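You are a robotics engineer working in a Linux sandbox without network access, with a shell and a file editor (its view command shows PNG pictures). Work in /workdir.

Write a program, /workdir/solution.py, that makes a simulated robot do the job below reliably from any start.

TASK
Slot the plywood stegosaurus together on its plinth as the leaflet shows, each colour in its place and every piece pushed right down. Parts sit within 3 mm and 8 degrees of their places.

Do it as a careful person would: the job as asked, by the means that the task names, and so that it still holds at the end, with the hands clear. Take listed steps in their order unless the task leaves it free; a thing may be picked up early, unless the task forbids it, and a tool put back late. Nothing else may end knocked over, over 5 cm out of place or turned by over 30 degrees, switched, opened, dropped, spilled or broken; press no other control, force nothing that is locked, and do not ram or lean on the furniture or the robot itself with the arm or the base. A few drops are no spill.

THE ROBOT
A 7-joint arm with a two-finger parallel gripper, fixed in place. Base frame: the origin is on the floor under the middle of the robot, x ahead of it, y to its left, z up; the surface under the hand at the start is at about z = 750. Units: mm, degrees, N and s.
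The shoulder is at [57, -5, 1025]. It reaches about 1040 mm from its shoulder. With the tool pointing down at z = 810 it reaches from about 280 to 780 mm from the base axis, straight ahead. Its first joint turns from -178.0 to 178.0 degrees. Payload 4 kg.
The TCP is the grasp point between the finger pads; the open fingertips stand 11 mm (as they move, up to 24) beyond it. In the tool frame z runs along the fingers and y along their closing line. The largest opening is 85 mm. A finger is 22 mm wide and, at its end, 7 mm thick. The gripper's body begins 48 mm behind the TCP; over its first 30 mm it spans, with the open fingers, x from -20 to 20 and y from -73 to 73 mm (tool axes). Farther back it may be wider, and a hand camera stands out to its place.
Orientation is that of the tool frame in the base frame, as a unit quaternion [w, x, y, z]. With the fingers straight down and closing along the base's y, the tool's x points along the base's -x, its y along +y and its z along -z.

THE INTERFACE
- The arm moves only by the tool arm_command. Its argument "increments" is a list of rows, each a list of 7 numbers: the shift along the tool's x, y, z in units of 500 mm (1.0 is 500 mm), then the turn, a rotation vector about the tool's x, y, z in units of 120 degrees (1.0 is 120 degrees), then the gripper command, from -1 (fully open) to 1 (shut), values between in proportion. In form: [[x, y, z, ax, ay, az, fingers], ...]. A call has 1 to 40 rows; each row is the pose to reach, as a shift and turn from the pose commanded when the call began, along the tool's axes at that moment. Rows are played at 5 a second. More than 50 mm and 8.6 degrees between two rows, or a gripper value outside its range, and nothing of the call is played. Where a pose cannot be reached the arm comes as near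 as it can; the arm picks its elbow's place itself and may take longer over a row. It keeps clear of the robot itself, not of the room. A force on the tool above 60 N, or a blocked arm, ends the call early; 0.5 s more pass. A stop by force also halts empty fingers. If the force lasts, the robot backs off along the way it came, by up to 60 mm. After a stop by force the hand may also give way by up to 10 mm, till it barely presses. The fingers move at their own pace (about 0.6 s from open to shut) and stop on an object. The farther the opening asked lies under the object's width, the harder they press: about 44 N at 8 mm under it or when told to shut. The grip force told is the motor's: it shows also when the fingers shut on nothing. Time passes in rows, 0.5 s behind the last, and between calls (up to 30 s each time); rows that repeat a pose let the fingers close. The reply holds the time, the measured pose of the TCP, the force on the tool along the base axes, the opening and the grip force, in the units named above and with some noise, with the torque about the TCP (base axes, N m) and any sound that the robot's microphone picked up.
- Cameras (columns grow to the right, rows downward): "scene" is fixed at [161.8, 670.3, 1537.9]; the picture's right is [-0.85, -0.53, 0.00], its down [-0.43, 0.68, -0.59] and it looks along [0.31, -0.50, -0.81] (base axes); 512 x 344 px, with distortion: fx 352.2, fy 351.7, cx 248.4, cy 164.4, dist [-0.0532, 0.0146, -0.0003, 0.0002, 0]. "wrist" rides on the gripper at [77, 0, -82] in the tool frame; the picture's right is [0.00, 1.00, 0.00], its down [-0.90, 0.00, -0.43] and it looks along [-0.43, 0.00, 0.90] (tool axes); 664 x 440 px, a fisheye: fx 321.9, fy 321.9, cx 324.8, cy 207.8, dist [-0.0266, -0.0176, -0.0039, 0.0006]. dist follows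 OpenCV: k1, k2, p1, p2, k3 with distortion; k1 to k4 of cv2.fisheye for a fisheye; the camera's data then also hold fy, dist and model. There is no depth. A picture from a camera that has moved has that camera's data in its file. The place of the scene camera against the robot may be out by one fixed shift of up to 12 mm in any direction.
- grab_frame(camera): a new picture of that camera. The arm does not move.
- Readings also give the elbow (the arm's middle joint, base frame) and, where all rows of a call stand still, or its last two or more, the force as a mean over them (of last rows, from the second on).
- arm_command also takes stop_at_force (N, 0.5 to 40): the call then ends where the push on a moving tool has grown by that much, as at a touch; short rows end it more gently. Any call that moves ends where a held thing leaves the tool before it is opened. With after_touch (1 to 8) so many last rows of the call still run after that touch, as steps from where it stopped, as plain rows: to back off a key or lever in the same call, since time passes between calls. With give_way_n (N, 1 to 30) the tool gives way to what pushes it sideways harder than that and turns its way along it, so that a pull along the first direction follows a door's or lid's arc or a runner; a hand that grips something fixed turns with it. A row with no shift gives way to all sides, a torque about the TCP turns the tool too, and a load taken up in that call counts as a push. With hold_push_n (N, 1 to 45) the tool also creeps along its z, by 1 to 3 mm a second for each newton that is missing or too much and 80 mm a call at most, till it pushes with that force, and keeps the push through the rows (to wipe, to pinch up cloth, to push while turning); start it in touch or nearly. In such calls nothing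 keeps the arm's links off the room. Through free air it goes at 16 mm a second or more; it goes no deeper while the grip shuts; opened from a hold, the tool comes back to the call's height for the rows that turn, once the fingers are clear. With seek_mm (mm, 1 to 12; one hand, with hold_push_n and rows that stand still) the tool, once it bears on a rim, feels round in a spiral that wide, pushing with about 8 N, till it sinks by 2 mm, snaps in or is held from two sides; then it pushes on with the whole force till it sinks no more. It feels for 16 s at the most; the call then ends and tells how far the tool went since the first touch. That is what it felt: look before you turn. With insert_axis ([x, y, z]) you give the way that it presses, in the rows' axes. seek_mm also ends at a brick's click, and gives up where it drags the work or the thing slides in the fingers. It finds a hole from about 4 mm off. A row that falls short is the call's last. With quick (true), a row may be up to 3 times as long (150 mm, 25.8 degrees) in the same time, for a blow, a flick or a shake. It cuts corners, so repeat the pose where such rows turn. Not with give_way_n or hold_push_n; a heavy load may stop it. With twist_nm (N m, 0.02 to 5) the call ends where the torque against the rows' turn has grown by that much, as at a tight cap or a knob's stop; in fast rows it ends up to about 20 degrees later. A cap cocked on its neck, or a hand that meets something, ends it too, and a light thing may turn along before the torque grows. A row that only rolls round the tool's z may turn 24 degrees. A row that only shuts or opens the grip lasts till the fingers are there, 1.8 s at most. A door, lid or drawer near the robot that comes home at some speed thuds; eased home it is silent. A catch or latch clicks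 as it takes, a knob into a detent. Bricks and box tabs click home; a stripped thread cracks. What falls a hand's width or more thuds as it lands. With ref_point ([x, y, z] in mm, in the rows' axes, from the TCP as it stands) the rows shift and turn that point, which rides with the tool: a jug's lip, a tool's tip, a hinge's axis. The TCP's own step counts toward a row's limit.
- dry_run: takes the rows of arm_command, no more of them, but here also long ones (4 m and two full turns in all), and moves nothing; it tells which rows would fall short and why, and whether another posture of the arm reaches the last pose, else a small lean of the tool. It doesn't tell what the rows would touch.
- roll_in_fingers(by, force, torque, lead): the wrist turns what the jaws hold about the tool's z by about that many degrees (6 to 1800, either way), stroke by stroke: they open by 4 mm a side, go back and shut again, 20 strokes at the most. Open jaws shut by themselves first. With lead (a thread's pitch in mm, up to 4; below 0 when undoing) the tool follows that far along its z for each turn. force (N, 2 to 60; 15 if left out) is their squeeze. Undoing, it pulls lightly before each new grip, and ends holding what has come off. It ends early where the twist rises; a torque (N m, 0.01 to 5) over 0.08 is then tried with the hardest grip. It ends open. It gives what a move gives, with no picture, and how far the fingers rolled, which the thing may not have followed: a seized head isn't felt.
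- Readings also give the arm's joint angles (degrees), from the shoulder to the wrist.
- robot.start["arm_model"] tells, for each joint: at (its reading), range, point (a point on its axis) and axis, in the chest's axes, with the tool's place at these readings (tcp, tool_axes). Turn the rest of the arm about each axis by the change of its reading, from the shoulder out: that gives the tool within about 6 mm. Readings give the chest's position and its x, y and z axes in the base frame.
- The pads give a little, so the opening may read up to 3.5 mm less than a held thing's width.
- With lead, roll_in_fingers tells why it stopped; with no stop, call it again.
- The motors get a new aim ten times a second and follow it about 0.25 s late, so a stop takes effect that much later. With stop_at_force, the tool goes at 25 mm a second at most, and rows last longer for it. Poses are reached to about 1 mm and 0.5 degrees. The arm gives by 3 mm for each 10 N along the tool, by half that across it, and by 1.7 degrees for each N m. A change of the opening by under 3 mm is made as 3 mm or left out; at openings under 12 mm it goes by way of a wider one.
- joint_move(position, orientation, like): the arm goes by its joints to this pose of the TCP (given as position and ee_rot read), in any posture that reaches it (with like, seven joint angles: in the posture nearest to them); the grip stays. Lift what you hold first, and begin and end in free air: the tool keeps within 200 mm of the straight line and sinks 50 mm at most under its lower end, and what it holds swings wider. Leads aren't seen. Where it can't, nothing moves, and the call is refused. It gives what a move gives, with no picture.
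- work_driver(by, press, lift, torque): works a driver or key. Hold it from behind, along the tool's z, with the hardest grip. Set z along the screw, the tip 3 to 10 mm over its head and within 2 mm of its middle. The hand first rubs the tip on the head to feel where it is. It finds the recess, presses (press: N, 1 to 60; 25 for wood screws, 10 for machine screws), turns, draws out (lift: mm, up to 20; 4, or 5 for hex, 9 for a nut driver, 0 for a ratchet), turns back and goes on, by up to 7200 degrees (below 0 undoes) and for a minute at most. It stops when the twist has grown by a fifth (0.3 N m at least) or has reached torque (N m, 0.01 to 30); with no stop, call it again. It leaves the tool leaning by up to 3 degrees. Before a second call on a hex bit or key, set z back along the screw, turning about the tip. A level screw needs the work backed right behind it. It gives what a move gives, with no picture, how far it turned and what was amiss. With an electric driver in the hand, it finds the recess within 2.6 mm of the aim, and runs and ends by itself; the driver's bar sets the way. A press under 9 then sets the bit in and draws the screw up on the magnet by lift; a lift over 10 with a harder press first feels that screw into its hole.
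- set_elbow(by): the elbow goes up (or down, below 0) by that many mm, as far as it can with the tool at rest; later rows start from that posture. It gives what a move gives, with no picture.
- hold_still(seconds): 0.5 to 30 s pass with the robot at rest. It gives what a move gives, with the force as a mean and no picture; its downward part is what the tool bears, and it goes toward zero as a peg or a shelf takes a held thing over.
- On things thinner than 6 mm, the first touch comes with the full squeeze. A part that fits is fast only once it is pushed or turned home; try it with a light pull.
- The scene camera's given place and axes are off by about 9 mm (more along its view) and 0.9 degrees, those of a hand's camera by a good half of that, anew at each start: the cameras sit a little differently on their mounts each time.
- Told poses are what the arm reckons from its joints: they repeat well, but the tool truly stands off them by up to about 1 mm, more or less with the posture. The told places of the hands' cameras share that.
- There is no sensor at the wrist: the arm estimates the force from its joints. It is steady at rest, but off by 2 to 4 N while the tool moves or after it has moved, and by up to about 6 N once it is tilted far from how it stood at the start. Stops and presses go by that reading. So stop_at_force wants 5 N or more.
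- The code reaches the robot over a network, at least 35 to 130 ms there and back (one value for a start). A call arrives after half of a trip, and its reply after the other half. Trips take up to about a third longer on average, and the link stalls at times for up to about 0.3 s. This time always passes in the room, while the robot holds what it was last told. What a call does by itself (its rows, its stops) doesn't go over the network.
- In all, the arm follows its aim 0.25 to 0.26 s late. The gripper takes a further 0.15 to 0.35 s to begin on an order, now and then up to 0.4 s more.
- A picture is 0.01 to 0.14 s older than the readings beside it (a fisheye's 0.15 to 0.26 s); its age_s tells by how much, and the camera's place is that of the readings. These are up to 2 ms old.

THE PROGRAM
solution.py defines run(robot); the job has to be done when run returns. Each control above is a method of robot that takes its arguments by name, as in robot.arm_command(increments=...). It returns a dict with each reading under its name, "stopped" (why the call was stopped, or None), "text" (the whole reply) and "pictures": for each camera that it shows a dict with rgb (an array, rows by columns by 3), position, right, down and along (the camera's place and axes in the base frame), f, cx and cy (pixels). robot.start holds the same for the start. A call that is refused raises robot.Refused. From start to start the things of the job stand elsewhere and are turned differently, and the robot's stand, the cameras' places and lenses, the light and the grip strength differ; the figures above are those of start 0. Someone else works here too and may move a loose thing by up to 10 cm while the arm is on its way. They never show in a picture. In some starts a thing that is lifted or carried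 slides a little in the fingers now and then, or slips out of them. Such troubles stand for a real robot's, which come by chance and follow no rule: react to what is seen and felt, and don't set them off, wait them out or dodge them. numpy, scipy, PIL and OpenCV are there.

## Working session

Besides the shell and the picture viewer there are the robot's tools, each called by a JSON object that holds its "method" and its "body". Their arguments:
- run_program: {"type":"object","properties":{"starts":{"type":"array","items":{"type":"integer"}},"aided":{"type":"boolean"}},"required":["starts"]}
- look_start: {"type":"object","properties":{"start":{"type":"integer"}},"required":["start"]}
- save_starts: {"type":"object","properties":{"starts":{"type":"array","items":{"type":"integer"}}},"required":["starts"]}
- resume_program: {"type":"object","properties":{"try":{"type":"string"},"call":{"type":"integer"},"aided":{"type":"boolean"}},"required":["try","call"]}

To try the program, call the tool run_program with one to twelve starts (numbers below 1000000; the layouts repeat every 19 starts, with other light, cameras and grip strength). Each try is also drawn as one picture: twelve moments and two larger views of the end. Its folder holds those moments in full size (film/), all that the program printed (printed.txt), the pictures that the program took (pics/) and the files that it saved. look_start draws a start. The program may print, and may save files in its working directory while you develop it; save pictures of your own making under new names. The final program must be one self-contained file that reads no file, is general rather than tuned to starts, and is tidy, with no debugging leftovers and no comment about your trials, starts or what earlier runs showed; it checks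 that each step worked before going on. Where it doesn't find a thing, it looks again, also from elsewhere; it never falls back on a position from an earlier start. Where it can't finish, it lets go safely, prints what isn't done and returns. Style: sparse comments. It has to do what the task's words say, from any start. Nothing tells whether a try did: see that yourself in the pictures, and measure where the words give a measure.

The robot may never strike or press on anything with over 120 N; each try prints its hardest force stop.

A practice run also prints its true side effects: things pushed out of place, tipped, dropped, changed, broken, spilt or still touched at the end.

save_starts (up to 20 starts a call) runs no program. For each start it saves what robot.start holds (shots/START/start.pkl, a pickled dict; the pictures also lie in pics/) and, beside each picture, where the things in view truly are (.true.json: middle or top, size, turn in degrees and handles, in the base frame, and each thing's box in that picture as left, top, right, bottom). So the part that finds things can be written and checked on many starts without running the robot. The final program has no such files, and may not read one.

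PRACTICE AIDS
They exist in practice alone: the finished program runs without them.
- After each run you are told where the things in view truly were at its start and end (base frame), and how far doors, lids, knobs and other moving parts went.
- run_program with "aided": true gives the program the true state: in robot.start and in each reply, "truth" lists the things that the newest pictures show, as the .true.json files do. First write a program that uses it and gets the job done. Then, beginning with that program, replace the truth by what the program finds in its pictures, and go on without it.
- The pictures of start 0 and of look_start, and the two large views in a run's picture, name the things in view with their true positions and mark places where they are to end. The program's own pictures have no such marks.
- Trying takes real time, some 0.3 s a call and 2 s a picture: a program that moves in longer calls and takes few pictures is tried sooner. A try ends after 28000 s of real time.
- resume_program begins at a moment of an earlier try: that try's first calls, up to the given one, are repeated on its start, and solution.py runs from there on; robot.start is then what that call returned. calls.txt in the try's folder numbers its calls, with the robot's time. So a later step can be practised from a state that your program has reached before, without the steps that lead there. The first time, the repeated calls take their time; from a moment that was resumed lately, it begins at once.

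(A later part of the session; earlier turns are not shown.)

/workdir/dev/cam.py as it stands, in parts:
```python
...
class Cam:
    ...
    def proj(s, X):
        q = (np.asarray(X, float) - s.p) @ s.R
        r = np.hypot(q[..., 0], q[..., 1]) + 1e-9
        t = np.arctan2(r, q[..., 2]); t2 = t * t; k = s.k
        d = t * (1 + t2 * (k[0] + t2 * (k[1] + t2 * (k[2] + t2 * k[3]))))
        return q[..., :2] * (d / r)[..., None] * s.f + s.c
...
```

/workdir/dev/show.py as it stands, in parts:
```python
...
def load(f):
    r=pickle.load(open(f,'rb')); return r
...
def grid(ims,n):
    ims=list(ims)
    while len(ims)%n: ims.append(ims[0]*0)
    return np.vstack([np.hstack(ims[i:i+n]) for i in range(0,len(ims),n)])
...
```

View /workdir/v/a.png

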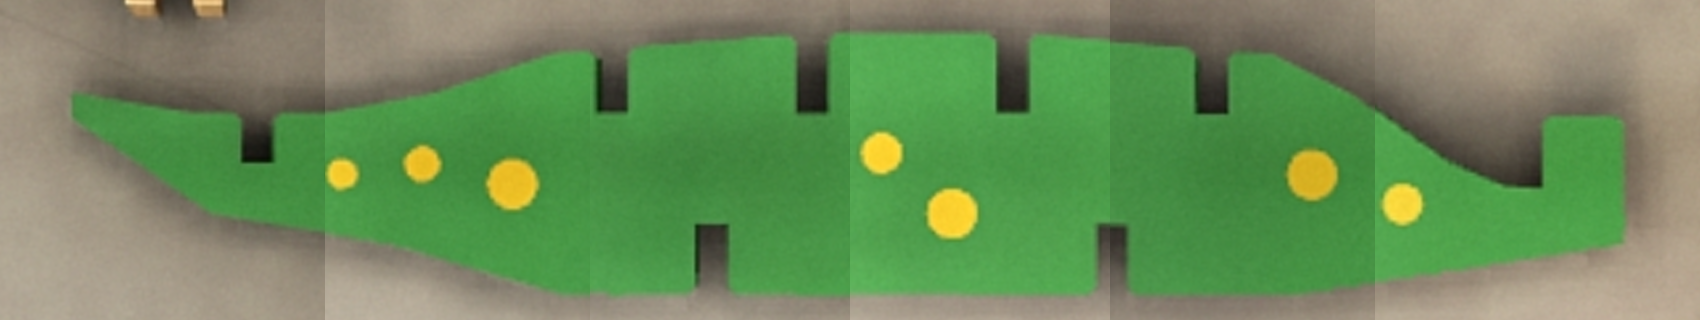

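```bash
cd /workdir; mkdir -p src; cat > src/a_geom.py <<'EOF'
"""Slots the plywood stegosaurus together on its plinth, guided by the hand camera."""
import cv2
import numpy as np
from scipy.spatial.transform import Rotation

UP = np.array([0.0, 0.0, 1.0])
TABLE_Z = 750.0
BOARD_Z = 759.0


# ---------------------------------------------------------------- poses

def turn(x=0.0, y=0.0, z=0.0):
    return Rotation.from_rotvec([x, y, z], degrees=True).as_matrix()


def pose(place=(0, 0, 0), axes=np.eye(3)):
    T = np.eye(4)
    T[:3, :3], T[:3, 3] = axes, place
    return T


def inv(T):
    return pose(-T[:3, :3].T @ T[:3, 3], T[:3, :3].T)


def apply(T, points):
    return np.asarray(points, float) @ T[:3, :3].T + T[:3, 3]


def shifted(T, by):
    return pose(T[:3, 3] + by, T[:3, :3])


def rotvec(R):
    return Rotation.from_matrix(R[:3, :3]).as_rotvec(degrees=True)


def offset(A, B):
    """Shift and turn that take A to B, in A's axes."""
    D = inv(A) @ B
    return np.r_[D[:3, 3], rotvec(D)]


def step(d):
    return pose(d[:3], turn(*d[3:6]))


def heading(T):
    return np.degrees(np.arctan2(T[1, 0], T[0, 0]))


def norm(v):
    return np.linalg.norm(v, axis=-1)


# ---------------------------------------------------------------- the kit

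class Shape:
    """An outline in x and z, drawn out along y."""

    def __init__(self, outline, thickness, rims=()):
        p = np.array(outline, float)
        if np.sum(p[:, 0] * np.roll(p[:, 1], -1) - p[:, 1] * np.roll(p[:, 0], -1)) < 0:
            p = p[::-1]
        self.outline, self.half = p, thickness / 2
        self.low = np.array([p[:, 0].min(), -self.half, p[:, 1].min()])
        self.high = np.array([p[:, 0].max(), self.half, p[:, 1].max()])
        self.middle = (self.low + self.high) / 2
        self.radius = norm(self.high - self.middle)
        a = np.insert(p, 1, 0.0, axis=1)
        b = np.roll(a, -1, axis=0)
        out = np.cross(b - a, [0, -1, 0]) / norm(b - a)[:, None]
        y = np.array([0.0, 1.0, 0.0])
        self.corners = np.vstack([a + y * self.half, a - y * self.half])
        edges = [(a[i] + s * y * self.half, b[i] + s * y * self.half, s * y, out[i])
                 for i in range(len(a)) for s in (-1, 1)]
        edges += [(a[i] - y * self.half, a[i] + y * self.half, out[i - 1], out[i]) for i in range(len(a))]
        edges += [(np.array(u, float), np.array(v, float), n, n) for u, v, n in rims]
        rows = []
        for u, v, n1, n2 in edges:
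            length = norm(v - u)
            count = int((length - 1) / (1.5 if self.radius < 60 else 2.5))
            for t in (np.arange(count) + 1) / (count + 1):
                rows.append([u + (v - u) * t, (v - u) / length, n1, n2])
        self.points, self.along, self.face1, self.face2 = np.array(rows or np.zeros((0, 4, 3))).transpose(1, 0, 2)

    def covers(self, xz):
        a, b = self.outline, np.roll(self.outline, -1, axis=0)
        x, z = xz[:, :1], xz[:, 1:]
        cut = a[:, 0] + (z - a[:, 1]) * (b[:, 0] - a[:, 0]) / (b[:, 1] - a[:, 1] + 1e-9)
        return (((a[:, 1] > z) != (b[:, 1] > z)) & (x < cut)).sum(1) % 2 == 1

    def blocks(self, points, eye):
        """Which of the lines from the points to the eye pass through the shape."""
        ray = eye - points
        ray = np.where(np.abs(ray) < 1e-9, 1e-9, ray)
        t1, t2 = (self.low - points) / ray, (self.high - points) / ray
        enter = np.maximum(np.minimum(t1, t2).max(1), 0)
        leave = np.minimum(np.maximum(t1, t2).min(1), 1)
        hit = enter < leave
        if hit.any() and len(self.outline) > 4:
            u = (points + ray * enter[:, None])[hit][:, ::2]
            d = (ray * (leave - enter)[:, None])[hit][:, None, ::2]
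            e = np.roll(self.outline, -1, axis=0) - self.outline
            w = self.outline - u[:, None]
            det = d[..., 0] * e[:, 1] - d[..., 1] * e[:, 0] + 1e-12
            s = (w[..., 0] * e[:, 1] - w[..., 1] * e[:, 0]) / det
            t = (w[..., 0] * d[..., 1] - w[..., 1] * d[..., 0]) / det
            hit[hit] = ((s > 0) & (s < 1) & (t > 0) & (t < 1)).any(1) | self.covers(u + d[:, 0] / 2)
        return hit


def box(x, y, z, rims=()):
    return Shape([(-x / 2, 0), (x / 2, 0), (x / 2, z), (-x / 2, z)], y, rims)


def mirrored(half):
    return half + [(-x, z) for x, z in half[::-1] if x]


def slot(x, mouth, floor):
    """A slot's corners, running anticlockwise round the outline."""
    s = np.sign(floor - mouth)
    side = [(4.8, mouth), (3.2, mouth + 1.6 * s), (3.2, floor)]
    return [(x - s * u, z) for u, z in side] + [(x + s * u, z) for u, z in side[::-1]]


def slotted(side, floor_below=None, floor_above=None):
    below = slot(0, 0, floor_below)[3:] if floor_below else []
    above = slot(0, side[-1][1], floor_above)[:3] if floor_above else []
    return Shape(mirrored(below + side + above), 6)


def rim(x, half_x, half_y, z, facing):
    c = [(x + a * half_x, b * half_y, z) for a, b in ((-1, -1), (1, -1), (1, 1), (-1, 1))]
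    return [(c[i - 1], c[i], facing * UP) for i in range(4)]


LEG = slotted([(0, 36), (7, 33.7), (11.7, 24), (13, 0), (28, 0), (29, 1.5), (29, 38), (25, 61.5), (14, 72)], None, 58)
BIG_RIB = slotted([(19.6, 0), (25.2, 6.4), (28, 19.2), (27, 39.7), (20.7, 55), (8.7, 64)], 18, 54)
SMALL_RIB = slotted([(14.7, 0), (20.2, 6.7), (23, 19), (22.2, 31.4), (16.2, 47), (8.8, 56)], 18, 46)
BIG_PLATE = slotted([(11, 0), (17.5, 18.5), (17.3, 28.7), (4, 50), (0, 52)], 10)
SMALL_PLATE = slotted([(11, 0), (17.5, 14.2), (17.4, 23.6), (4, 40.3), (0, 42)], 10)
TAIL = slotted([(10, 0), (18, 16), (27, 40), (27, 42), (14, 33), (11.5, 54), (10.5, 54), (5, 32), (0, 30)], 12)
BODY = Shape([(-168, 40), (-168, 36), (-140, 16), (-104, 10), (-70, 0)] + slot(-40, 0, 14) + slot(40, 0, 14)
             + [(76, 0), (142, 10), (142, 35), (141, 36), (127, 36), (126, 35), (126, 22), (119, 22), (107, 27),
                (88, 40), (72, 48)] + slot(60, 48.8, 36) + slot(20, 52, 36) + slot(-20, 51.8, 36)
             + slot(-60, 49, 36) + [(-70, 48.5), (-99, 39.5), (-116, 36.4)] + slot(-131, 36, 26.3)
             + [(-145, 36.3)], 6)
HEAD = Shape([(-12, 0), (37, 0), (41, 3), (41, 8), (37, 14), (23, 19), (11, 26), (-2.5, 26), (-9.5, 21.5),
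              (-12, 12)], 15)
PLINTH = box(170, 84, 18, rim(-40, 3.3, 29.5, 18, 1) + rim(40, 3.3, 29.5, 18, 1))
STAND = box(44, 19, 12)
EOF
cat > dev/colstat.py <<'EOF'
import sys;sys.path.insert(0,'src')
from a_geom import *
from dev.show import *
import json
np.set_printoptions(suppress=True,linewidth=200,precision=2)
for s in range(19):
    d=load(f'shots/{s}/start.pkl');im=d['pictures']['wrist']['rgb'].astype(np.float32)
    T=json.load(open(f'shots/{s}/pics/000_wrist.true.json'))['things']
    from dev.cam import Cam
    c=Cam(d['pictures']['wrist']);b=[t for t in T if 'body' in t['name']][0]['centre']
    g=np.array([[b[0]+x,b[1]+y,759] for x in range(-260,-190,10) for y in range(-300,300,20)]);u=c.proj(g).astype(int)
    grey=np.median(im[u[:,1],u[:,0].clip(0,663)],0)
    hsv=cv2.cvtColor(im/grey/2,cv2.COLOR_RGB2HSV)
    o=f'{s} {grey} '
    ts=sorted([t for t in T if not('board' in t['name'] or 'leaf' in t['name'])],key=lambda t:(round(t['centre'][1]-b[1]),t['centre'][0]))
    for nm,p in [('red',(-145,-297)),('yel',(-145,-242)),('pur',(-145,-187)),('ora',(-45,-187)),('teal',(-145,193)),('blue',(-45,218)),('pink',(-45,298)),('grn',(0,0)),('wood',(-105,3))]:
        t=[t for t in T if abs(t['centre'][0]-b[0]-p[0])+abs(t['centre'][1]-b[1]-p[1])<3]
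        if not t: o+=' '*18;continue
        l,tp,r,bt=t[0]['box'];h=hsv[tp:bt,l:r].reshape(-1,3);h=h[h[:,2]>.2]
        if len(h)<20: o+=' '*18;continue
        h=h[h[:,1]>=np.percentile(h[:,1],70 if nm!='wood' else 20)];h[:,0]=(h[:,0]+10)%360-10;m=np.median(h,0)
        o+=f'{nm} {m[0]:3.0f} {m[1]:.2f} {m[2]*2:.1f}|'
    print(o)
EOF
python3 -m dev.colstat
```

```text
0 [183.  171.  151.5] red   5 0.78 0.7|yel  47 0.79 0.9|pur 265 0.56 0.8|ora  26 0.79 1.3|teal 182 0.72 1.0|blue 220 0.70 1.2|pink 328 0.47 1.2|grn 127 0.57 0.9|wood  33 0.49 1.2|
1 [185. 173. 159.] red   4 0.82 0.9|yel  46 0.86 0.9|pur 268 0.59 0.7|ora  24 0.86 1.0|teal 181 0.74 0.7|blue 223 0.70 0.7|pink 331 0.53 1.0|grn 126 0.59 0.7|wood  34 0.49 1.2|Traceback (most recent call last):
  File "<frozen runpy>", line 203, in _run_module_as_main
  File "<frozen runpy>", line 88, in _run_code
  File "/workdir/dev/colstat.py", line 19, in <module>
    l,tp,r,bt=t[0]['box'];h=hsv[tp:bt,l:r].reshape(-1,3);h=h[h[:,2]>.2]
              ~~~~^^^^^^^
KeyError: 'box'
```

```bash
cd /workdir; sed -i "s/<3\]/<3 and 'box' in t]/" dev/colstat.py; python3 -m dev.colstat
```

```text
0 [183.  171.  151.5] red   5 0.78 0.7|yel  47 0.79 0.9|pur 265 0.56 0.8|ora  26 0.79 1.3|teal 182 0.72 1.0|blue 220 0.70 1.2|pink 328 0.47 1.2|grn 127 0.57 0.9|wood  33 0.49 1.2|
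1 [185. 173. 159.] red   4 0.82 0.9|yel  46 0.86 0.9|pur 268 0.59 0.7|ora  24 0.86 1.0|teal 181 0.74 0.7|blue 223 0.70 0.7|pink 331 0.53 1.0|grn 126 0.59 0.7|wood  34 0.49 1.2|
2 [150.  138.  123.5] red   4 0.82 0.8|yel  45 0.84 0.8|pur 266 0.58 0.6|                  teal 184 0.58 1.0|blue 220 0.77 1.1|pink 330 0.51 1.2|grn 126 0.58 0.8|                  
3 [169. 168. 164.] red   4 0.82 0.8|yel  44 0.84 0.9|pur 265 0.57 0.6|ora  23 0.83 1.0|teal 181 0.76 0.8|blue 219 0.74 1.3|pink 327 0.48 1.3|grn 131 0.57 1.0|wood  32 0.49 1.3|
4 [202. 190. 183.] red   4 0.81 0.8|yel  44 0.85 0.8|pur 267 0.58 0.6|ora  23 0.85 0.9|teal 180 0.74 0.7|blue 220 0.76 1.0|pink 331 0.52 1.1|grn 127 0.60 0.8|wood  33 0.51 1.2|
5 [125.  115.5 107. ] red   4 0.84 0.8|yel  44 0.87 0.9|                                    teal 182 0.70 1.0|blue 220 0.75 1.3|pink 332 0.53 1.4|grn 125 0.58 0.9|                  
6 [140. 129. 117.] red   4 0.83 0.8|yel  45 0.87 0.8|                  ora  21 0.67 0.7|                                                      grn 128 0.60 0.8|wood  32 0.53 1.3|
7 [141. 137. 134.] red   3 0.76 1.0|yel  44 0.87 1.0|pur 267 0.61 0.7|ora  22 0.84 1.0|teal 180 0.75 0.8|blue 220 0.71 1.1|pink 332 0.50 1.2|grn 127 0.60 0.9|wood  32 0.49 1.3|
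8 [187.  173.  153.5] red   5 0.82 0.9|yel  44 0.85 0.9|pur 268 0.56 0.6|                  teal 181 0.72 0.9|                  pink 332 0.50 1.3|grn 125 0.56 1.0|wood  33 0.51 1.3|
9 [208. 199. 182.] red   4 0.80 0.8|yel  45 0.84 0.9|pur 265 0.57 0.8|ora  22 0.82 1.0|teal 181 0.74 0.7|blue 221 0.75 0.9|pink 332 0.52 1.0|grn 126 0.59 0.7|wood  33 0.48 1.2|
10 [173.  167.5 159. ] red   4 0.80 0.8|yel  44 0.83 0.9|pur 265 0.54 1.1|ora  25 0.76 1.2|teal 179 0.73 0.9|blue 219 0.72 1.1|pink 331 0.48 1.2|grn 125 0.57 0.8|wood  33 0.49 1.2|
11 [127. 121. 110.] red   3 0.81 1.0|yel  46 0.90 1.0|pur 268 0.62 0.7|ora  23 0.88 1.1|teal 179 0.76 0.7|blue 221 0.58 1.1|pink 330 0.46 1.2|grn 123 0.58 0.9|                  
12 [165. 162. 152.] red   4 0.81 0.8|yel  48 0.68 1.2|pur 265 0.58 0.6|ora  22 0.83 1.0|teal 180 0.75 0.7|blue 222 0.73 0.9|pink 330 0.52 1.2|grn 128 0.59 0.8|wood  32 0.50 1.2|
13 [164. 164. 158.] red   4 0.82 0.8|yel  45 0.85 0.9|pur 266 0.59 0.6|ora  23 0.84 1.0|teal 179 0.76 0.8|blue 220 0.77 0.9|pink 332 0.54 1.0|grn 127 0.61 0.7|wood  32 0.49 1.2|
14 [188.  177.  166.5] red   3 0.77 1.0|yel  46 0.86 1.0|pur 268 0.59 0.7|ora  23 0.86 1.1|teal 179 0.72 0.8|blue 221 0.58 1.0|pink 330 0.47 1.1|grn 125 0.57 0.8|                  
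15 [131. 126. 117.] red   4 0.85 0.8|yel  44 0.87 0.9|pur 266 0.62 0.6|ora  22 0.82 1.0|teal 181 0.76 0.8|blue 222 0.78 0.9|pink 333 0.57 1.1|grn 127 0.62 0.8|wood  32 0.54 1.3|
16 [124. 118. 106.] red   5 0.85 0.9|yel  44 0.89 0.9|pur 267 0.59 0.6|ora  22 0.86 0.9|teal 181 0.77 0.8|blue 221 0.78 1.1|pink 331 0.54 1.1|grn 127 0.61 0.8|wood  32 0.51 1.3|
17 [197. 176. 161.] red   3 0.81 0.7|yel  42 0.84 0.7|pur 266 0.59 0.5|                  teal 181 0.70 0.9|blue 220 0.77 1.0|pink 328 0.52 1.1|grn 128 0.59 0.7|                  
18 [199. 190. 180.] red   4 0.81 0.8|yel  44 0.86 0.9|pur 269 0.57 0.6|ora  23 0.86 0.9|teal 180 0.73 0.8|blue 220 0.75 0.9|pink 333 0.52 1.0|grn 125 0.58 0.8|wood  33 0.47 1.2|
```

```bash
cd /workdir; cat > src/b_see.py <<'EOF'


# ---------------------------------------------------------------- seeing

# hue, its tolerance, least and most saturation, once the board is made grey
COLOURS = {
    "red": (4, 10, 0.55, 2), "orange": (23, 8, 0.68, 2), "yellow": (45, 8, 0.62, 2),
    "green": (126, 20, 0.40, 2), "teal": (181, 16, 0.42, 2), "blue": (220, 15, 0.45, 2),
    "purple": (266, 18, 0.33, 2), "pink": (331, 15, 0.27, 2), "wood": (33, 10, 0.36, 0.72),
    "white": (0, 999, -1, 0.17),
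}


def ramp(x):
    return np.clip(x + 0.5, 0, 1)


def likeness(rgb, colour):
    """How well balanced pixels (the board is 1, 1, 1) match a colour, from 0 to 1."""
    hue, width, low, high = COLOURS[colour]
    h, s, v = np.moveaxis(cv2.cvtColor(np.maximum(rgb, 0) / 4, cv2.COLOR_RGB2HSV), -1, 0)
    away = np.abs((h - hue + 180) % 360 - 180)
    bright = ramp((4 * v - 1.15) / 0.15) if colour == "white" else ramp((4 * v - 0.16) / 0.1)
    return ramp((width - away) / (0.5 * width)) * ramp((s - low) / 0.12) * ramp((high - s) / 0.1) * bright


class Thing:
    def __init__(self, name, shape, colour, T=None):
        self.name, self.shape, self.colour, self.T = name, shape, colour, T
        self.grip = None

    def at(self, view):
        return self.T if self.grip is None else view.tool @ self.grip

    def middle(self):
        return apply(self.T, self.shape.middle)


def fingertip(opening):
    """How far the fingertips stand beyond the TCP."""
    return np.sqrt(57.2 ** 2 - (opening / 2 + 5.3) ** 2) - 33.0


def hand_parts(tool, opening):
    tip = fingertip(opening)
    parts = [Thing("palm", box(76, 130, 60), None, tool @ pose((0, 0, -108)))]
    for s in (-1, 1):
        parts += [Thing("finger", box(24, 8.5, 39), None, tool @ pose((0, s * (opening / 2 + 3.75), tip - 38))),
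                  Thing("finger", box(20, 17, 32), None, tool @ pose((0, s * (opening / 2 + 9), tip - 40))),
                  Thing("link", box(40, 70, 40), None, tool @ pose((0, s * (opening / 2 + 36), tip - 72)))]
    return parts


class Camera:
    """What is learnt about the hand camera: its shift and turn on the mount, and its lens."""

    def __init__(self):
        self.mount = np.eye(4)
        self.lens = np.zeros(4)


class View:
    def __init__(self, picture, camera, tool=None, opening=85.0):
        self.picture, self.camera, self.tool = picture, camera, tool
        axes = np.array([picture["right"], picture["down"], picture["along"]], float).T
        self.told = pose(picture["position"], Rotation.from_matrix(axes).as_matrix())
        self.error = np.zeros(6)
        self.hand = [] if tool is None else hand_parts(tool, opening)
        rgb = np.asarray(picture["rgb"], np.float32)
        self.size = np.array(rgb.shape[1::-1])
        self.rgb = rgb / self.grey(rgb)
        self.maps = {}

    @staticmethod
    def grey(rgb):
        px = rgb[::3, ::3].reshape(-1, 3)
        px = px[(px.max(1) < 240) & (px.min(1) > 75)]
        grey = np.array([170, 162, 151], np.float32)
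        for limit in (0.2, 0.14, 0.1, 0.1):
            q = px / grey
            plain = px[1 - q.min(1) / q.max(1) < limit]
            if len(plain) > 100:
                grey = np.median(plain, axis=0)
        return grey

    def frame(self):
        T = self.told @ self.camera.mount
        return pose(T[:3, 3] + self.error[:3], turn(*self.error[3:]) @ T[:3, :3])

    def project(self, points):
        p, lens = self.picture, self.camera.lens
        q = apply(inv(self.frame()), points)
        r = np.hypot(q[..., 0], q[..., 1]) + 1e-9
        t = np.minimum(np.arctan2(r, q[..., 2]), 1.3)
        k = p["dist"]
        if p["model"] == "fisheye":
            d = t * (1 + (k[0] + lens[3]) * t ** 2 + k[1] * t ** 4 + k[2] * t ** 6 + k[3] * t ** 8)
        else:
            t = np.tan(t)
            d = t * (1 + k[0] * t ** 2 + k[1] * t ** 4 + k[4] * t ** 6)
        scale = np.array([p["f"], p["fy"]]) * (1 + lens[0])
        return q[..., :2] * (d / r)[..., None] * scale + [p["cx"] + lens[1], p["cy"] + lens[2]]

    def shows(self, uv, margin=4):
        inside = ((uv > margin) & (uv < self.size - margin)).all(-1)
        return inside & (norm(uv - [self.picture["cx"], self.picture["cy"]]) < self.size[0] * 0.49 - margin)

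    def unhidden(self, points, things):
        eye = self.frame()[:3, 3]
        ray = eye - points
        ray /= norm(ray)[:, None]
        seen = np.ones(len(points), bool)
        for thing in list(things) + self.hand:
            T = thing.at(self)
            if T is None:
                continue
            to = apply(T, thing.shape.middle) - points
            near = seen & (norm(np.cross(to, ray)) < thing.shape.radius)
            if near.any():
                back = inv(T)
                seen[near] = ~thing.shape.blocks(apply(back, points[near]), apply(back, eye))
        return seen

    def map(self, colour):
        if colour not in self.maps:
            self.maps[colour] = likeness(self.rgb, colour).astype(np.float32)
        return self.maps[colour]


def sample(image, uv):
    flat = np.asarray(uv, np.float32).reshape(-1, 2)
    count = len(flat)
    flat = np.resize(flat, (count // 512 + 1, 512, 2))
    got = cv2.remap(image, flat[..., 0].copy(), flat[..., 1].copy(), cv2.INTER_LINEAR)
    return got.reshape(-1, *image.shape[2:])[:count].reshape(*np.shape(uv)[:-1], *image.shape[2:])


def visible_edges(view, thing, others):
    """Points on the edges that the view should show, with their outward normals in the picture."""
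    shape, T = thing.shape, thing.at(view)
    ray = apply(inv(T), view.frame()[:3, 3]) - shape.points
    ray /= norm(ray)[:, None]
    c1, c2 = (ray * shape.face1).sum(1), (ray * shape.face2).sum(1)
    bend = (shape.face1 * shape.face2).sum(1)
    outline = (c1 > 0) != (c2 > 0)
    keep = outline | ((c1 > 0) & ((bend < 0.97) | (bend > 0.9999)))
    out = (shape.face1 + shape.face2) / 2
    points = apply(T, shape.points)
    keep &= view.shows(view.project(points))
    keep[keep] = view.unhidden(apply(T, (shape.points + 0.25 * out + 0.1 * ray)[keep]),
                               [thing] + [o for o in others if o is not thing])
    points, R = points[keep], T[:3, :3]
    uv = view.project(points)
    along = view.project(points + 0.1 * shape.along[keep] @ R.T) - uv
    across = along[:, ::-1] * [1, -1] / (norm(along)[:, None] + 1e-9)
    side = view.project(points + 0.1 * out[keep] @ R.T) - uv
    across *= np.where((across * side).sum(1) < 0, -1, 1)[:, None]
    weight = np.minimum(norm(along) / 0.2, 1)
    return np.flatnonzero(keep), uv, across, outline[keep], weight


def find_edges(view, thing, edges, reach):
    """Searches across each expected edge for the real one."""
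    index, uv, across, outline, weight = edges
    k = np.arange(-reach - 2.5, reach + 2.6, 0.5)
    line = uv[:, None] + across[:, None] * k[:, None]
    along = across[:, None, ::-1] * [1, -1]
    rgb = sum(sample(view.rgb, line + s * along) for s in (-0.8, 0, 0.8)) / 3
    slope = norm(rgb[:, 3:] - rgb[:, :-3])
    middle, before, after = slope[:, 3:-3], slope[:, 2:-4], slope[:, 4:-2]
    where = (k[3:] + k[:-3])[3:-3] / 2
    score = np.minimum(middle, 0.3) + 0.1 * middle
    if thing.colour not in ("white", None):
        own = likeness(rgb, thing.colour)
        inner, outer = own[:, :-9], own[:, 9:]
        if thing.colour == "wood":
            score = score * (0.1 + np.maximum(inner, outer))
        else:
            score = score * np.where(outline[:, None], inner * (1.25 - outer), inner * outer)
    score = score * (middle >= before) * (middle > after) * (middle > 0.05) * np.exp(-(where / reach) ** 2)
    rows, best = np.arange(len(uv)), score.argmax(1)
    a, b, c = before[rows, best], middle[rows, best], after[rows, best]
    found = where[best] + np.clip(0.25 * (a - c) / np.minimum(a - 2 * b + c, -1e-6), -0.25, 0.25)
    return uv + across * found[:, None], weight * np.minimum(score[rows, best] / 0.1, 1) * (score[rows, best] > 0.015)


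MOUNT_PLAY = np.array([10, 10, 10, 1.0, 1.0, 1.0])
LENS_PLAY = np.array([0.01, 2.0, 2.0, 0.01])
ARM_PLAY = np.array([0.25, 0.25, 0.25, 0.04, 0.04, 0.04])


def fit(views, plays, others, reaches=(6, 4, 2.5, 1.5), calibrate=False):
    """Moves the things in plays, each by about its play, till their edges lie on those in the views."""
    things = list(plays)
    camera = views[0].camera
    first = 6 * len(things)
    spread = [np.asarray(plays[t], float) for t in things]
    if calibrate:
        spread += [MOUNT_PLAY, LENS_PLAY] + [ARM_PLAY] * len(views)
    spread = np.maximum(np.concatenate(spread), 1e-4)
    moved = np.zeros(len(spread))
    if calibrate:
        moved[first:] = np.r_[offset(np.eye(4), camera.mount), camera.lens, np.ravel([v.error for v in views])]
    for reach in reaches:
        matches = []
        for j, view in enumerate(views):
            for i, thing in enumerate(things):
                edges = visible_edges(view, thing, others)
                if len(edges[0]) > 3:
                    target, weight = find_edges(view, thing, edges, reach)
                    matches.append((j, i, thing.shape.points[edges[0]], edges[2], target, weight))
        for _ in range(3):
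            H, g = np.diag(spread ** -2), moved / spread ** 2
            for j, i, local, across, target, weight in matches:
                view, T = views[j], things[i].at(views[j])
                points = apply(T, local)
                uv = view.project(points)
                miss = ((uv - target) * across).sum(1)
                pull = np.stack([((view.project(points + 0.01 * e) - uv) * across).sum(1) for e in np.eye(3)], 1) * 100
                J = [pull @ T[:3, :3], np.radians(np.cross(local, pull @ T[:3, :3]))]
                columns = list(range(6 * i, 6 * i + 6))
                if calibrate:
                    C = view.frame()
                    swing = -np.radians(np.cross(points - C[:3, 3], pull))
                    centred = uv - [view.picture["cx"], view.picture["cy"]]
                    zoom = (centred * across).sum(1)[:, None]
                    J += [-pull @ C[:3, :3], swing @ C[:3, :3], zoom, across,
                          zoom * (norm(centred)[:, None] / view.picture["f"]) ** 2, -pull, swing]
                    columns += [*range(first, first + 10), *range(first + 10 + 6 * j, first + 16 + 6 * j)]
                J = np.hstack(J)
                w = weight / (1 + (miss / (0.3 * reach)) ** 2) / max(1.0, reach / 4) ** 2
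                H[np.ix_(columns, columns)] += (J.T * w) @ J
                g[columns] += J.T @ (w * miss)
            d = -np.linalg.solve(H, g)
            moved += d
            for i, thing in enumerate(things):
                if thing.grip is None:
                    thing.T = thing.T @ step(d[6 * i:6 * i + 6])
                else:
                    thing.grip = thing.grip @ step(d[6 * i:6 * i + 6])
            if calibrate:
                camera.mount = camera.mount @ step(d[first:first + 6])
                camera.lens = camera.lens + d[first + 6:first + 10]
                for j, view in enumerate(views):
                    view.error = view.error + d[first + 10 + 6 * j:first + 16 + 6 * j]


def agreement(views, thing, others):
    """The share of the thing's outline that the views bear out, and how much of it they show."""
    good = total = 0.0
    for view in views:
        edges = visible_edges(view, thing, others)
        if len(edges[0]) > 3:
            target, weight = find_edges(view, thing, edges, 2)
            use = edges[4] * (edges[3] | (thing.colour == "wood"))
            good += (use * (weight > 0) * (norm(target - edges[1]) < 1.25)).sum()
            total += use.sum()
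    return good / max(total, 1), total
EOF
cat > dev/lib.py <<'EOF'
import pickle, numpy as np, cv2, glob
np.set_printoptions(suppress=True,linewidth=200,precision=2)
for f in sorted(glob.glob('/workdir/src/*.py')): exec(compile(open(f).read(),f,'exec'))
from dev.show import grid, up, load
def tool_of(r):
    q=r['ee_rot'];return pose(r['position'],Rotation.from_quat([q[1],q[2],q[3],q[0]]).as_matrix())
def vw(f,camera):
    r=load(f);p=r['pictures']['wrist'];rd=r.get('reading',r)
    if 'position' in rd: return View(p,camera,tool_of(rd),rd['opening'])
    v=View(p,camera);M=pose((77,0,-82),Rotation.from_matrix(np.array([[0,1,0],[-.9021,0,-.4316],[-.4316,0,.9021]]).T).as_matrix())
    return View(p,camera,v.told@inv(M),85)
def overlay(v,things,others,k=2,crop=None,hand=False):
    im=up(np.ascontiguousarray(v.picture['rgb'][...,::-1]),k)
    for t in list(things)+(v.hand if hand else []):
        if t.at(v) is None: continue
        e=visible_edges(v,t,others) if t not in v.hand else None
        if e is None:
            for u in v.project(apply(t.T,t.shape.points)): cv2.circle(im,tuple(int(x) for x in (u+.5)*k),0,(0,255,255),-1)
            continue
        for u,o in zip(e[1],e[3]): cv2.circle(im,tuple(int(round(x*4)) for x in (u+.5)*k-.5),3,(255,255,255) if o else (0,0,0),-1,cv2.LINE_AA,2)
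    if crop: im=im[int(crop[1]*k):int(crop[3]*k),int(crop[0]*k):int(crop[2]*k)]
    return im
def world(px,py):
    L=[('plinth',PLINTH,'wood',0,0,90),('leg1',LEG,'teal',-40,190,0),('leg2',LEG,'teal',-40,245,0),('body',BODY,'green',105,10,90),('yellow',SMALL_RIB,'yellow',-40,-245,0),('orange',BIG_RIB,'orange',60,-190,0),('red',BIG_RIB,'red',-40,-300,0),('purple',SMALL_RIB,'purple',-40,-190,0),('pink1',SMALL_PLATE,'pink',-40,300,0),('blue1',BIG_PLATE,'blue',60,215,90),('blue2',BIG_PLATE,'blue',60,-265,90),('pink2',SMALL_PLATE,'pink',60,295,90),('tail',TAIL,'white',-45,-135,0)]
    th=[Thing(n,s,c,pose((px+x,py+y,759),turn(z=a))) for n,s,c,x,y,a in L]
    st=[Thing('stand',STAND if t.name!='body' else box(120,19,12),None,t.T.copy()) for t in th[1:]]
    return th,st
EOF
cat > dev/t1.py <<'EOF'
from dev.lib import *
import time
cam=Camera();cam.mount=step(np.r_[-11.66,3.4,-4.82,-.84,.21,0])
files=[f'runs/005_start0/pl{i}.pkl' for i in range(7)]+[f'runs/003_start0/v{i}.pkl' for i in (0,1,2,3,4,5,6,7,9)]+['runs/003_start0/top.pkl']
V=[vw(f,cam) for f in files]
th,st=world(520,245)
t0=time.time()
fit(V,{t:np.zeros(6) for t in th},th+st,(4,3,2,1.5,1.5,1.5),True)
print(time.time()-t0,offset(np.eye(4),cam.mount),cam.lens*[100,1,1,100]);print(np.array([v.error for v in V]))
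print([(t.name,np.round(agreement(V,t,th+st),2)) for t in th])
cv2.imwrite('v/a.png',grid([overlay(V[i],th,th+st,3,(0,20,664,240)) for i in (7,12,11)],1))
cv2.imwrite('v/b.png',grid([overlay(vw(f'runs/005_start0/fing{g}.pkl',cam),[],[],2,(130,200,600,440),True) for g in (85,55,26,0)],2))
EOF
python3 -m dev.t1
```

```text
4.294095039367676 [-12.18   4.05  -3.12  -0.55   0.36   0.02] [-0.04  0.63 -0.07  0.04]
[[-0.2  -0.14 -0.1  -0.04  0.    0.02]
 [ 0.35 -0.03 -0.05 -0.   -0.03  0.04]
 [ 0.33  0.2  -0.17  0.01  0.    0.01]
 [ 0.02 -0.12 -0.14 -0.    0.02 -0.01]
 [ 0.04 -0.15  0.03 -0.05 -0.01  0.01]
 [ 0.13 -0.35 -0.04 -0.03  0.02  0.02]
 [-0.14 -0.06  0.01 -0.06  0.03  0.02]
 [ 0.17  0.02  0.03 -0.03 -0.02  0.01]
 [-0.23  0.13 -0.21  0.01  0.04  0.01]
 [-0.08  0.22  0.2   0.02  0.01  0.  ]
 [ 0.25 -0.    0.44  0.01 -0.01 -0.03]
 [ 0.04 -0.35 -0.1  -0.    0.01 -0.02]
 [ 0.05  0.03  0.16  0.01 -0.01  0.03]
 [ 0.11  0.02  0.02  0.03 -0.01  0.02]
 [ 0.09 -0.1  -0.26  0.01  0.02 -0.03]
 [-0.2  -0.01 -0.06  0.01  0.03 -0.02]
 [-0.33 -0.66  0.6  -0.12  0.03 -0.06]]
[('plinth', array([   0.94, 3444.29])), ('leg1', array([  0.93, 444.46])), ('leg2', array([  0.96, 220.12])), ('body', array([   0.94, 1348.1 ])), ('yellow', array([  0.74, 283.31])), ('orange', array([  0.71, 574.61])), ('red', array([  0.91, 270.36])), ('purple', array([  0.96, 389.73])), ('pink1', array([ 0.88, 34.72])), ('blue1', array([  0.98, 176.58])), ('blue2', array([  0.99, 194.03])), ('pink2', array([ 1. , 75.2])), ('tail', array([  0.97, 629.63]))]
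```

View /workdir/v/a.png

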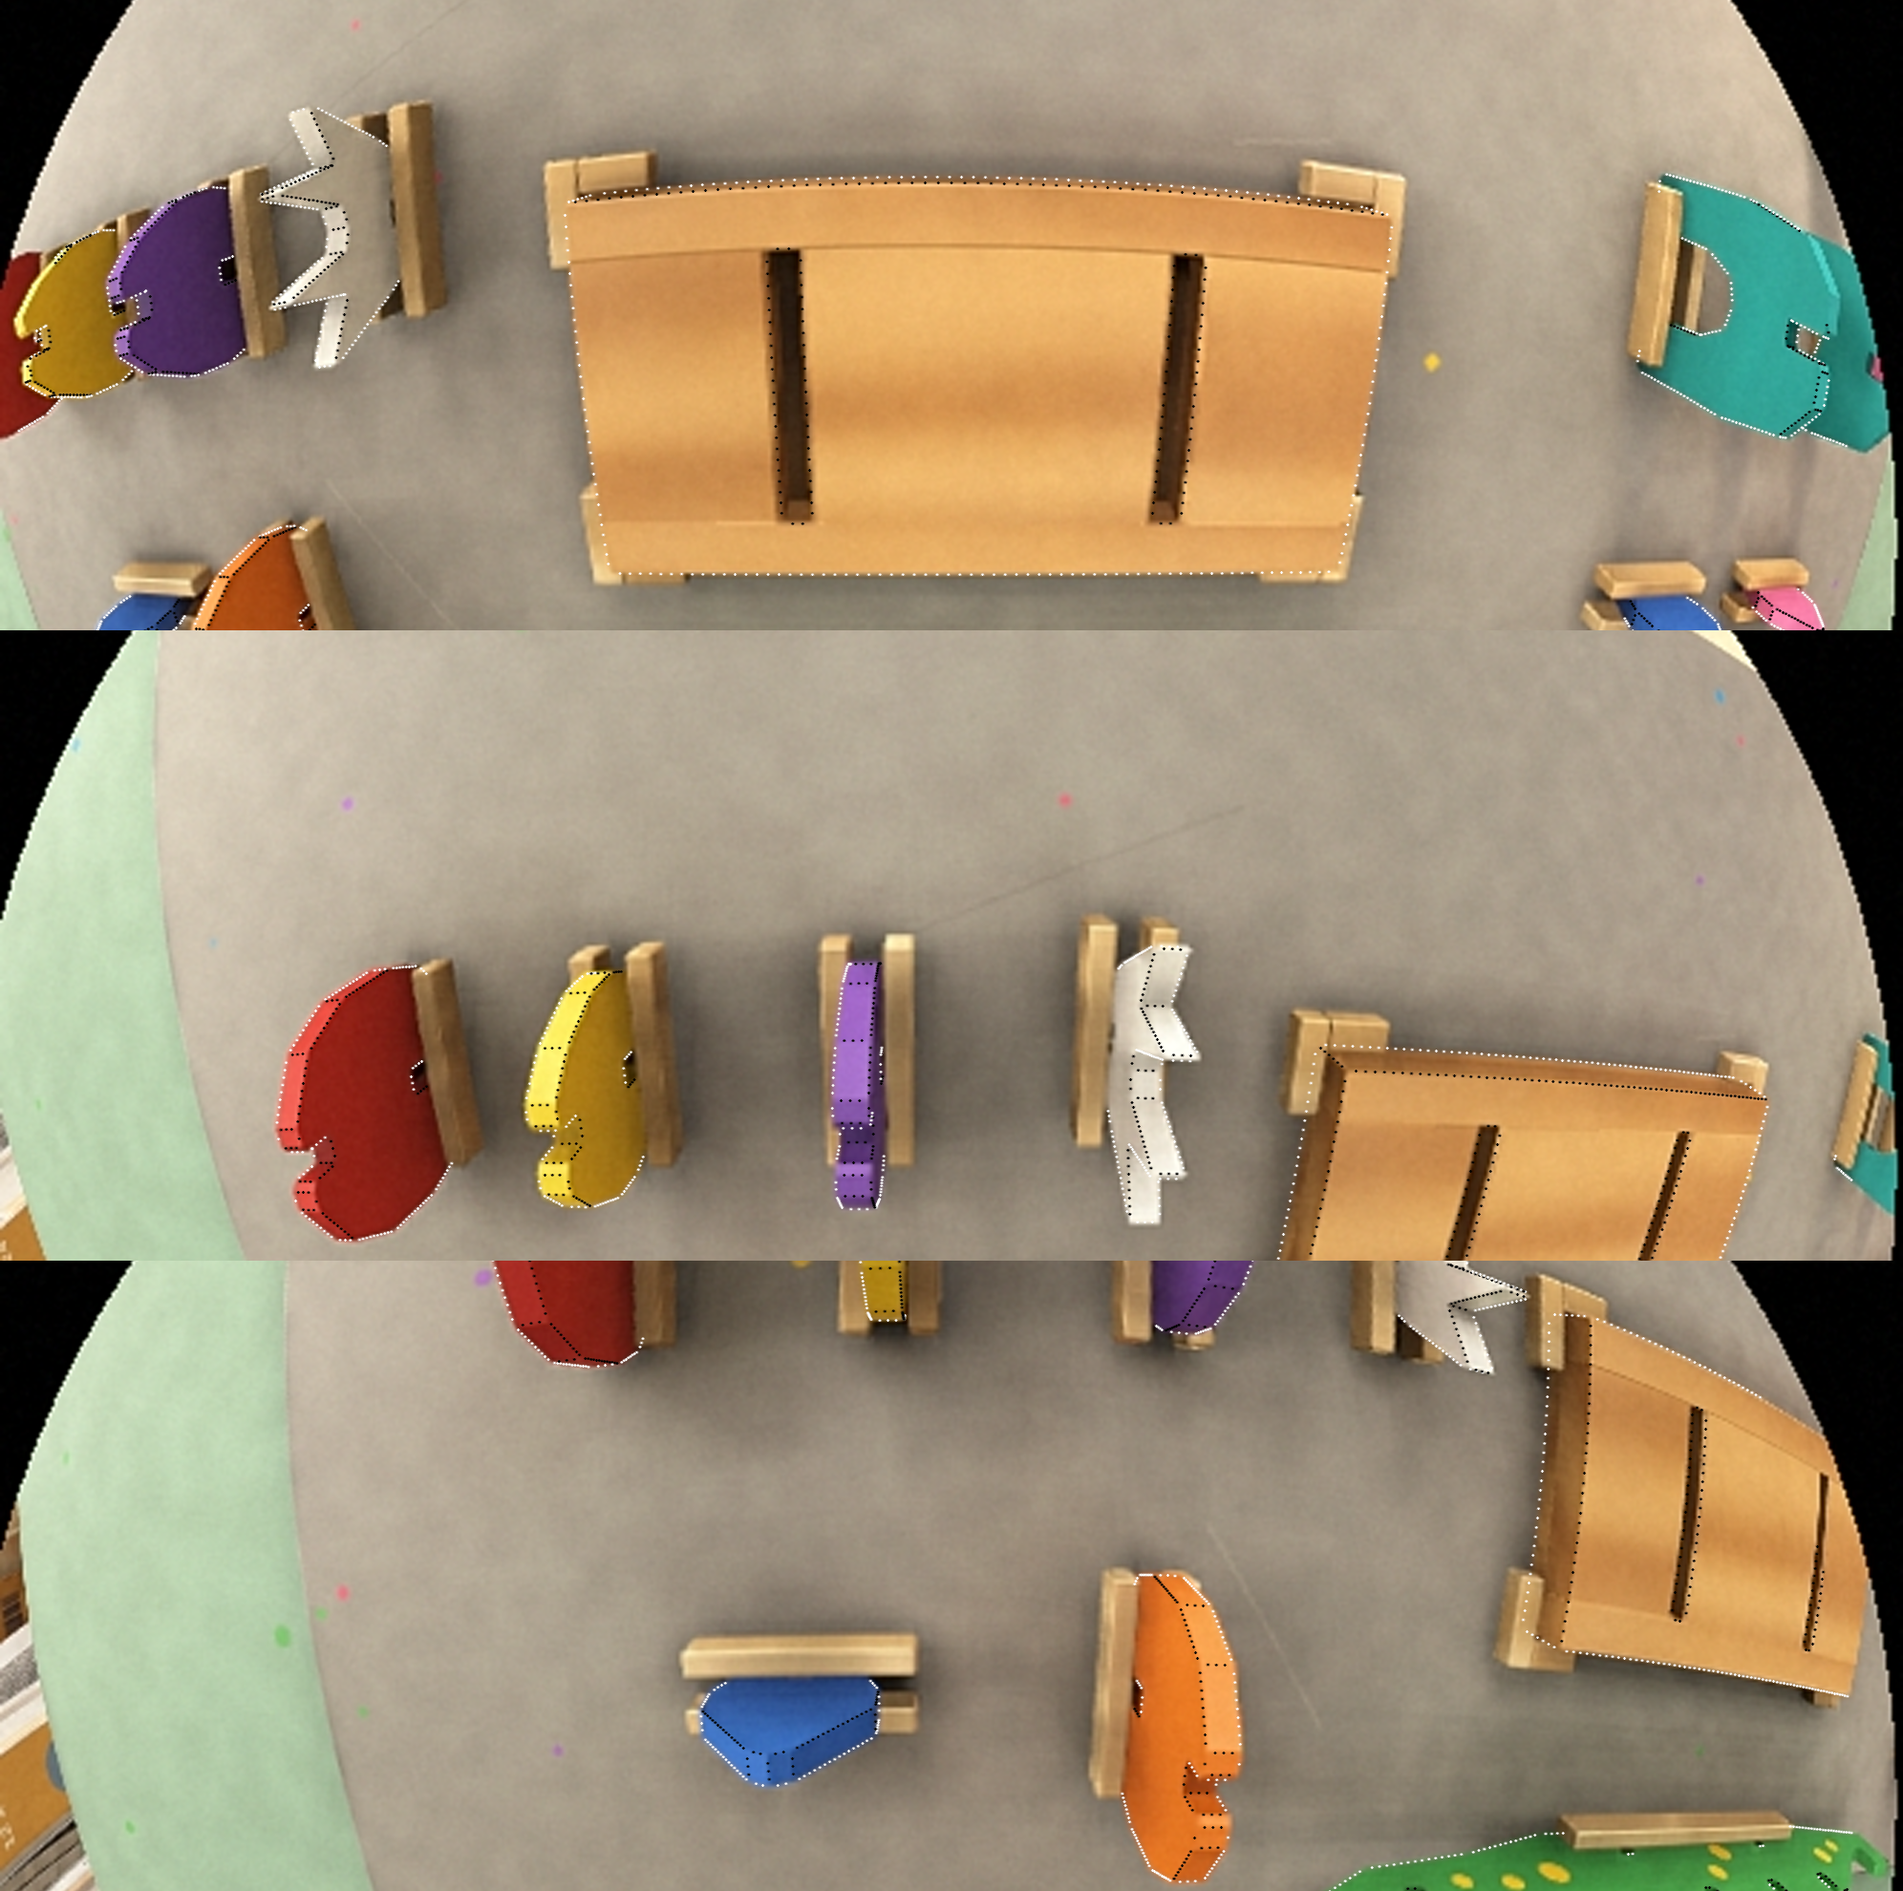

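View /workdir/v/b.png

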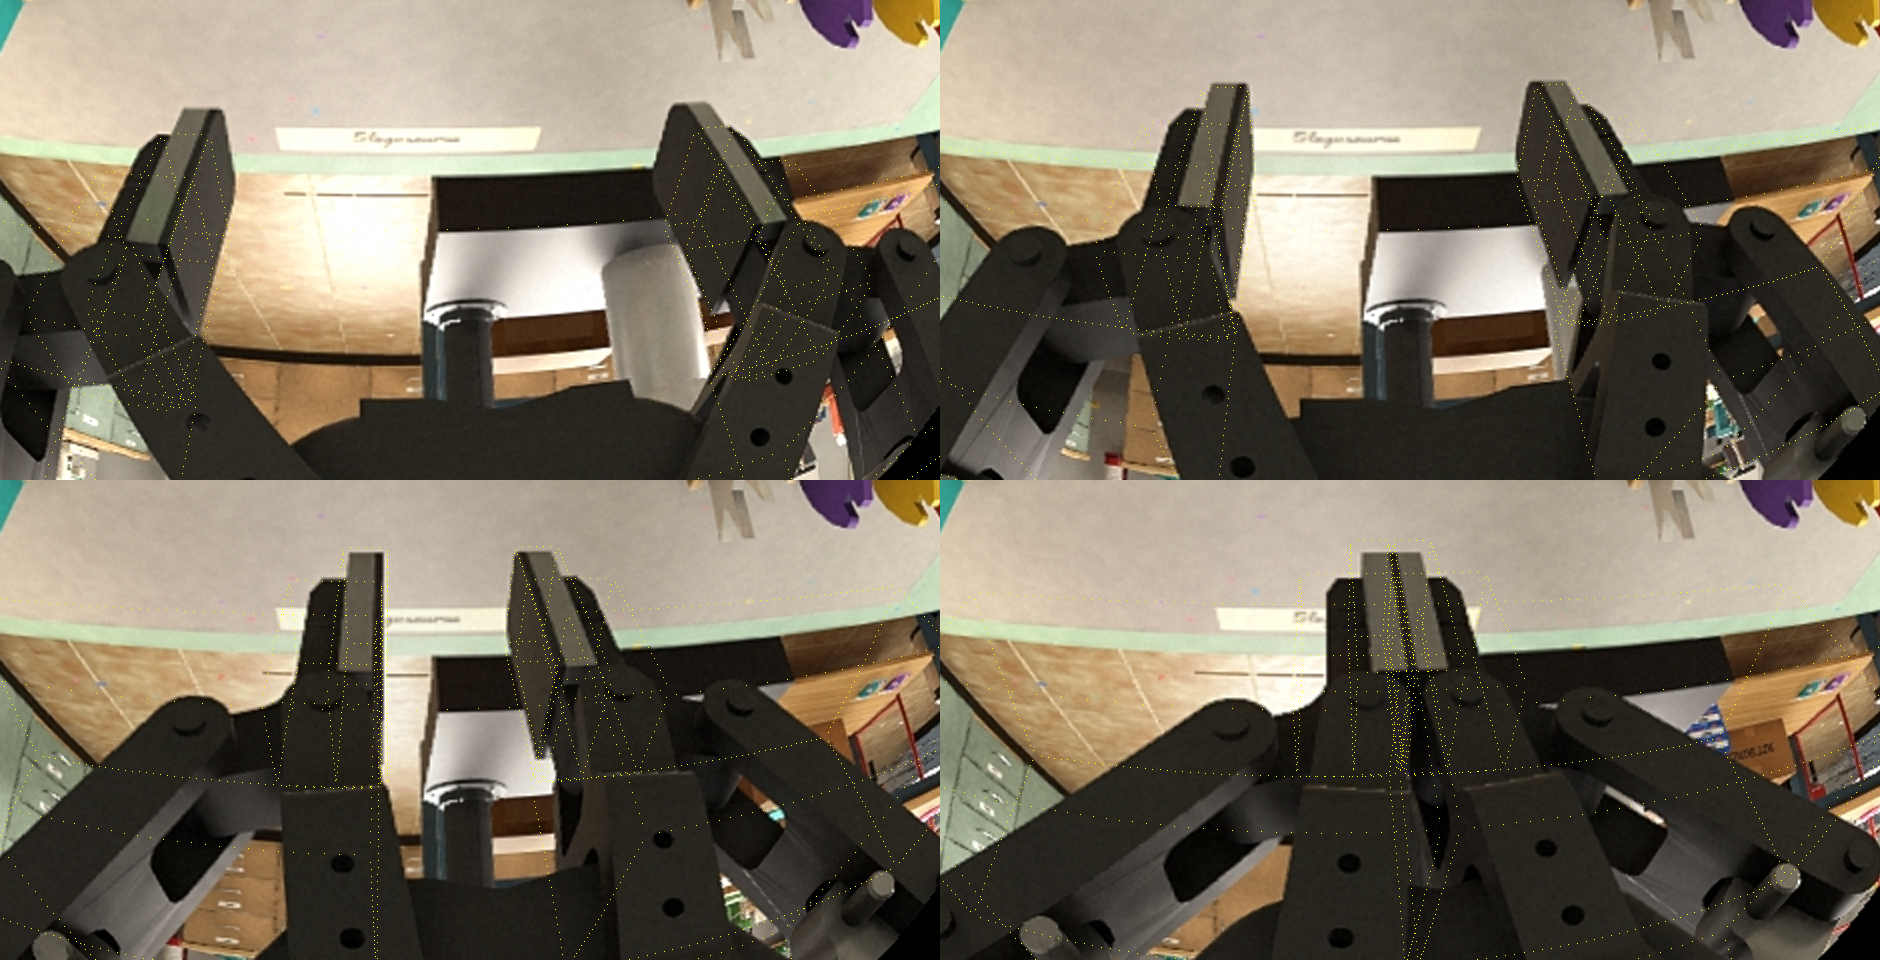

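```bash
cd /workdir; cat > dev/t2.py <<'EOF'
from dev.lib import *
cam=Camera();cam.mount=step(np.r_[-12.18,4.05,-3.12,-.55,.36,.02]);cam.lens=np.array([0,.63,0,0])
PAD=box(22,7.2,37.5)
for g in (85,70,55,40,26,16,10,0):
    f=f'runs/005_start0/fing{g}.pkl';v=vw(f,cam);v.hand=[];o=load(f)['reading']['opening']
    tip=np.sqrt(57.15**2-(o/2-6)**2)-32.9
    v.rgb=np.sqrt(v.rgb)
    P=[Thing('p',PAD,None) for s in(-1,1)]
    for s,p in zip((-1,1),P): p.grip=pose((0,s*(o/2+3.6),tip-37.5))
    fit([v],{p:[.01,2,2,.01,.01,.01] for p in P},P,(4,3,2,1.5))
    print(o,round(tip,2),[(p.grip[:3,3]+[0,-s*(o/2+3.6),37.5]) for s,p in zip((-1,1),P)])
    if g==55: cv2.imwrite('v/a.png',overlay(v,P,P,4,(200,220,500,350)))
v=vw('runs/004_start0/headflat21.pkl',cam)
a=-32;h=Thing('h',HEAD,'green',pose((410,573,766.5),turn(z=a+180)@turn(x=90))@pose((-14.5,0,-13)))
V=[vw(f'runs/004_start0/headflat{k}.pkl',cam) for k in('00','10','11','21')]
fit(V,{h:[3,.1,3,.1,5,.1]},[h],(10,6,4,2,1.5));print(agreement(V,h,[h]),h.middle())
U,W=np.meshgrid(np.arange(-16,44,.1),np.arange(-10,10,.1))
im=sample(v.picture['rgb'][...,::-1].astype(np.float32),v.project(apply(h.T,np.stack([U,W,0*U],-1)))).astype(np.uint8)
for x in range(-15,15,5): cv2.line(im,(160+x*10,0),(160+x*10,30),(0,0,255))
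for x in range(-5,6,5): cv2.line(im,(0,100+x*10),(30,100+x*10),(0,0,255))
u=v.project(h.middle()).astype(int)
b=cv2.imread('v/a.png');o=overlay(v,[h],[h],4,(u[0]-75,u[1]-40,u[0]+75,u[1]+40))
cv2.imwrite('v/a.png',np.vstack([b,np.hstack([np.vstack([im,np.zeros((120,600,3),np.uint8)]),o])]))
EOF
python3 -m dev.t2
```

```text
85.3 10.95 [array([-0.  , -0.26, 11.73]), array([-0.  ,  0.21, 11.82])]
70.0 16.35 [array([-0.  , -0.37, 17.  ]), array([-0.  ,  0.15, 16.88])]
55.2 20.01 [array([-0.  , -0.27, 20.84]), array([-0.  ,  0.25, 21.07])]
40.0 22.51 [array([-0.  , -0.32, 23.55]), array([-0.  ,  0.33, 23.63])]
26.0 23.82 [array([-0.  , -0.24, 24.74]), array([-0.  ,  0.2 , 24.79])]
16.0 24.21 [array([-0.  , -0.27, 25.34]), array([-0.  ,  0.18, 25.23])]
9.9 24.24 [array([-0.  , -0.  , 25.32]), array([-0.  ,  0.19, 25.31])]
0.0 23.93 [array([-0.  ,  0.94, 23.01]), array([-0.  , -0.54, 22.85])]
(np.float64(0.9841630667010443), np.float64(285.92533241204467)) [410.53 573.22 766.25]
```

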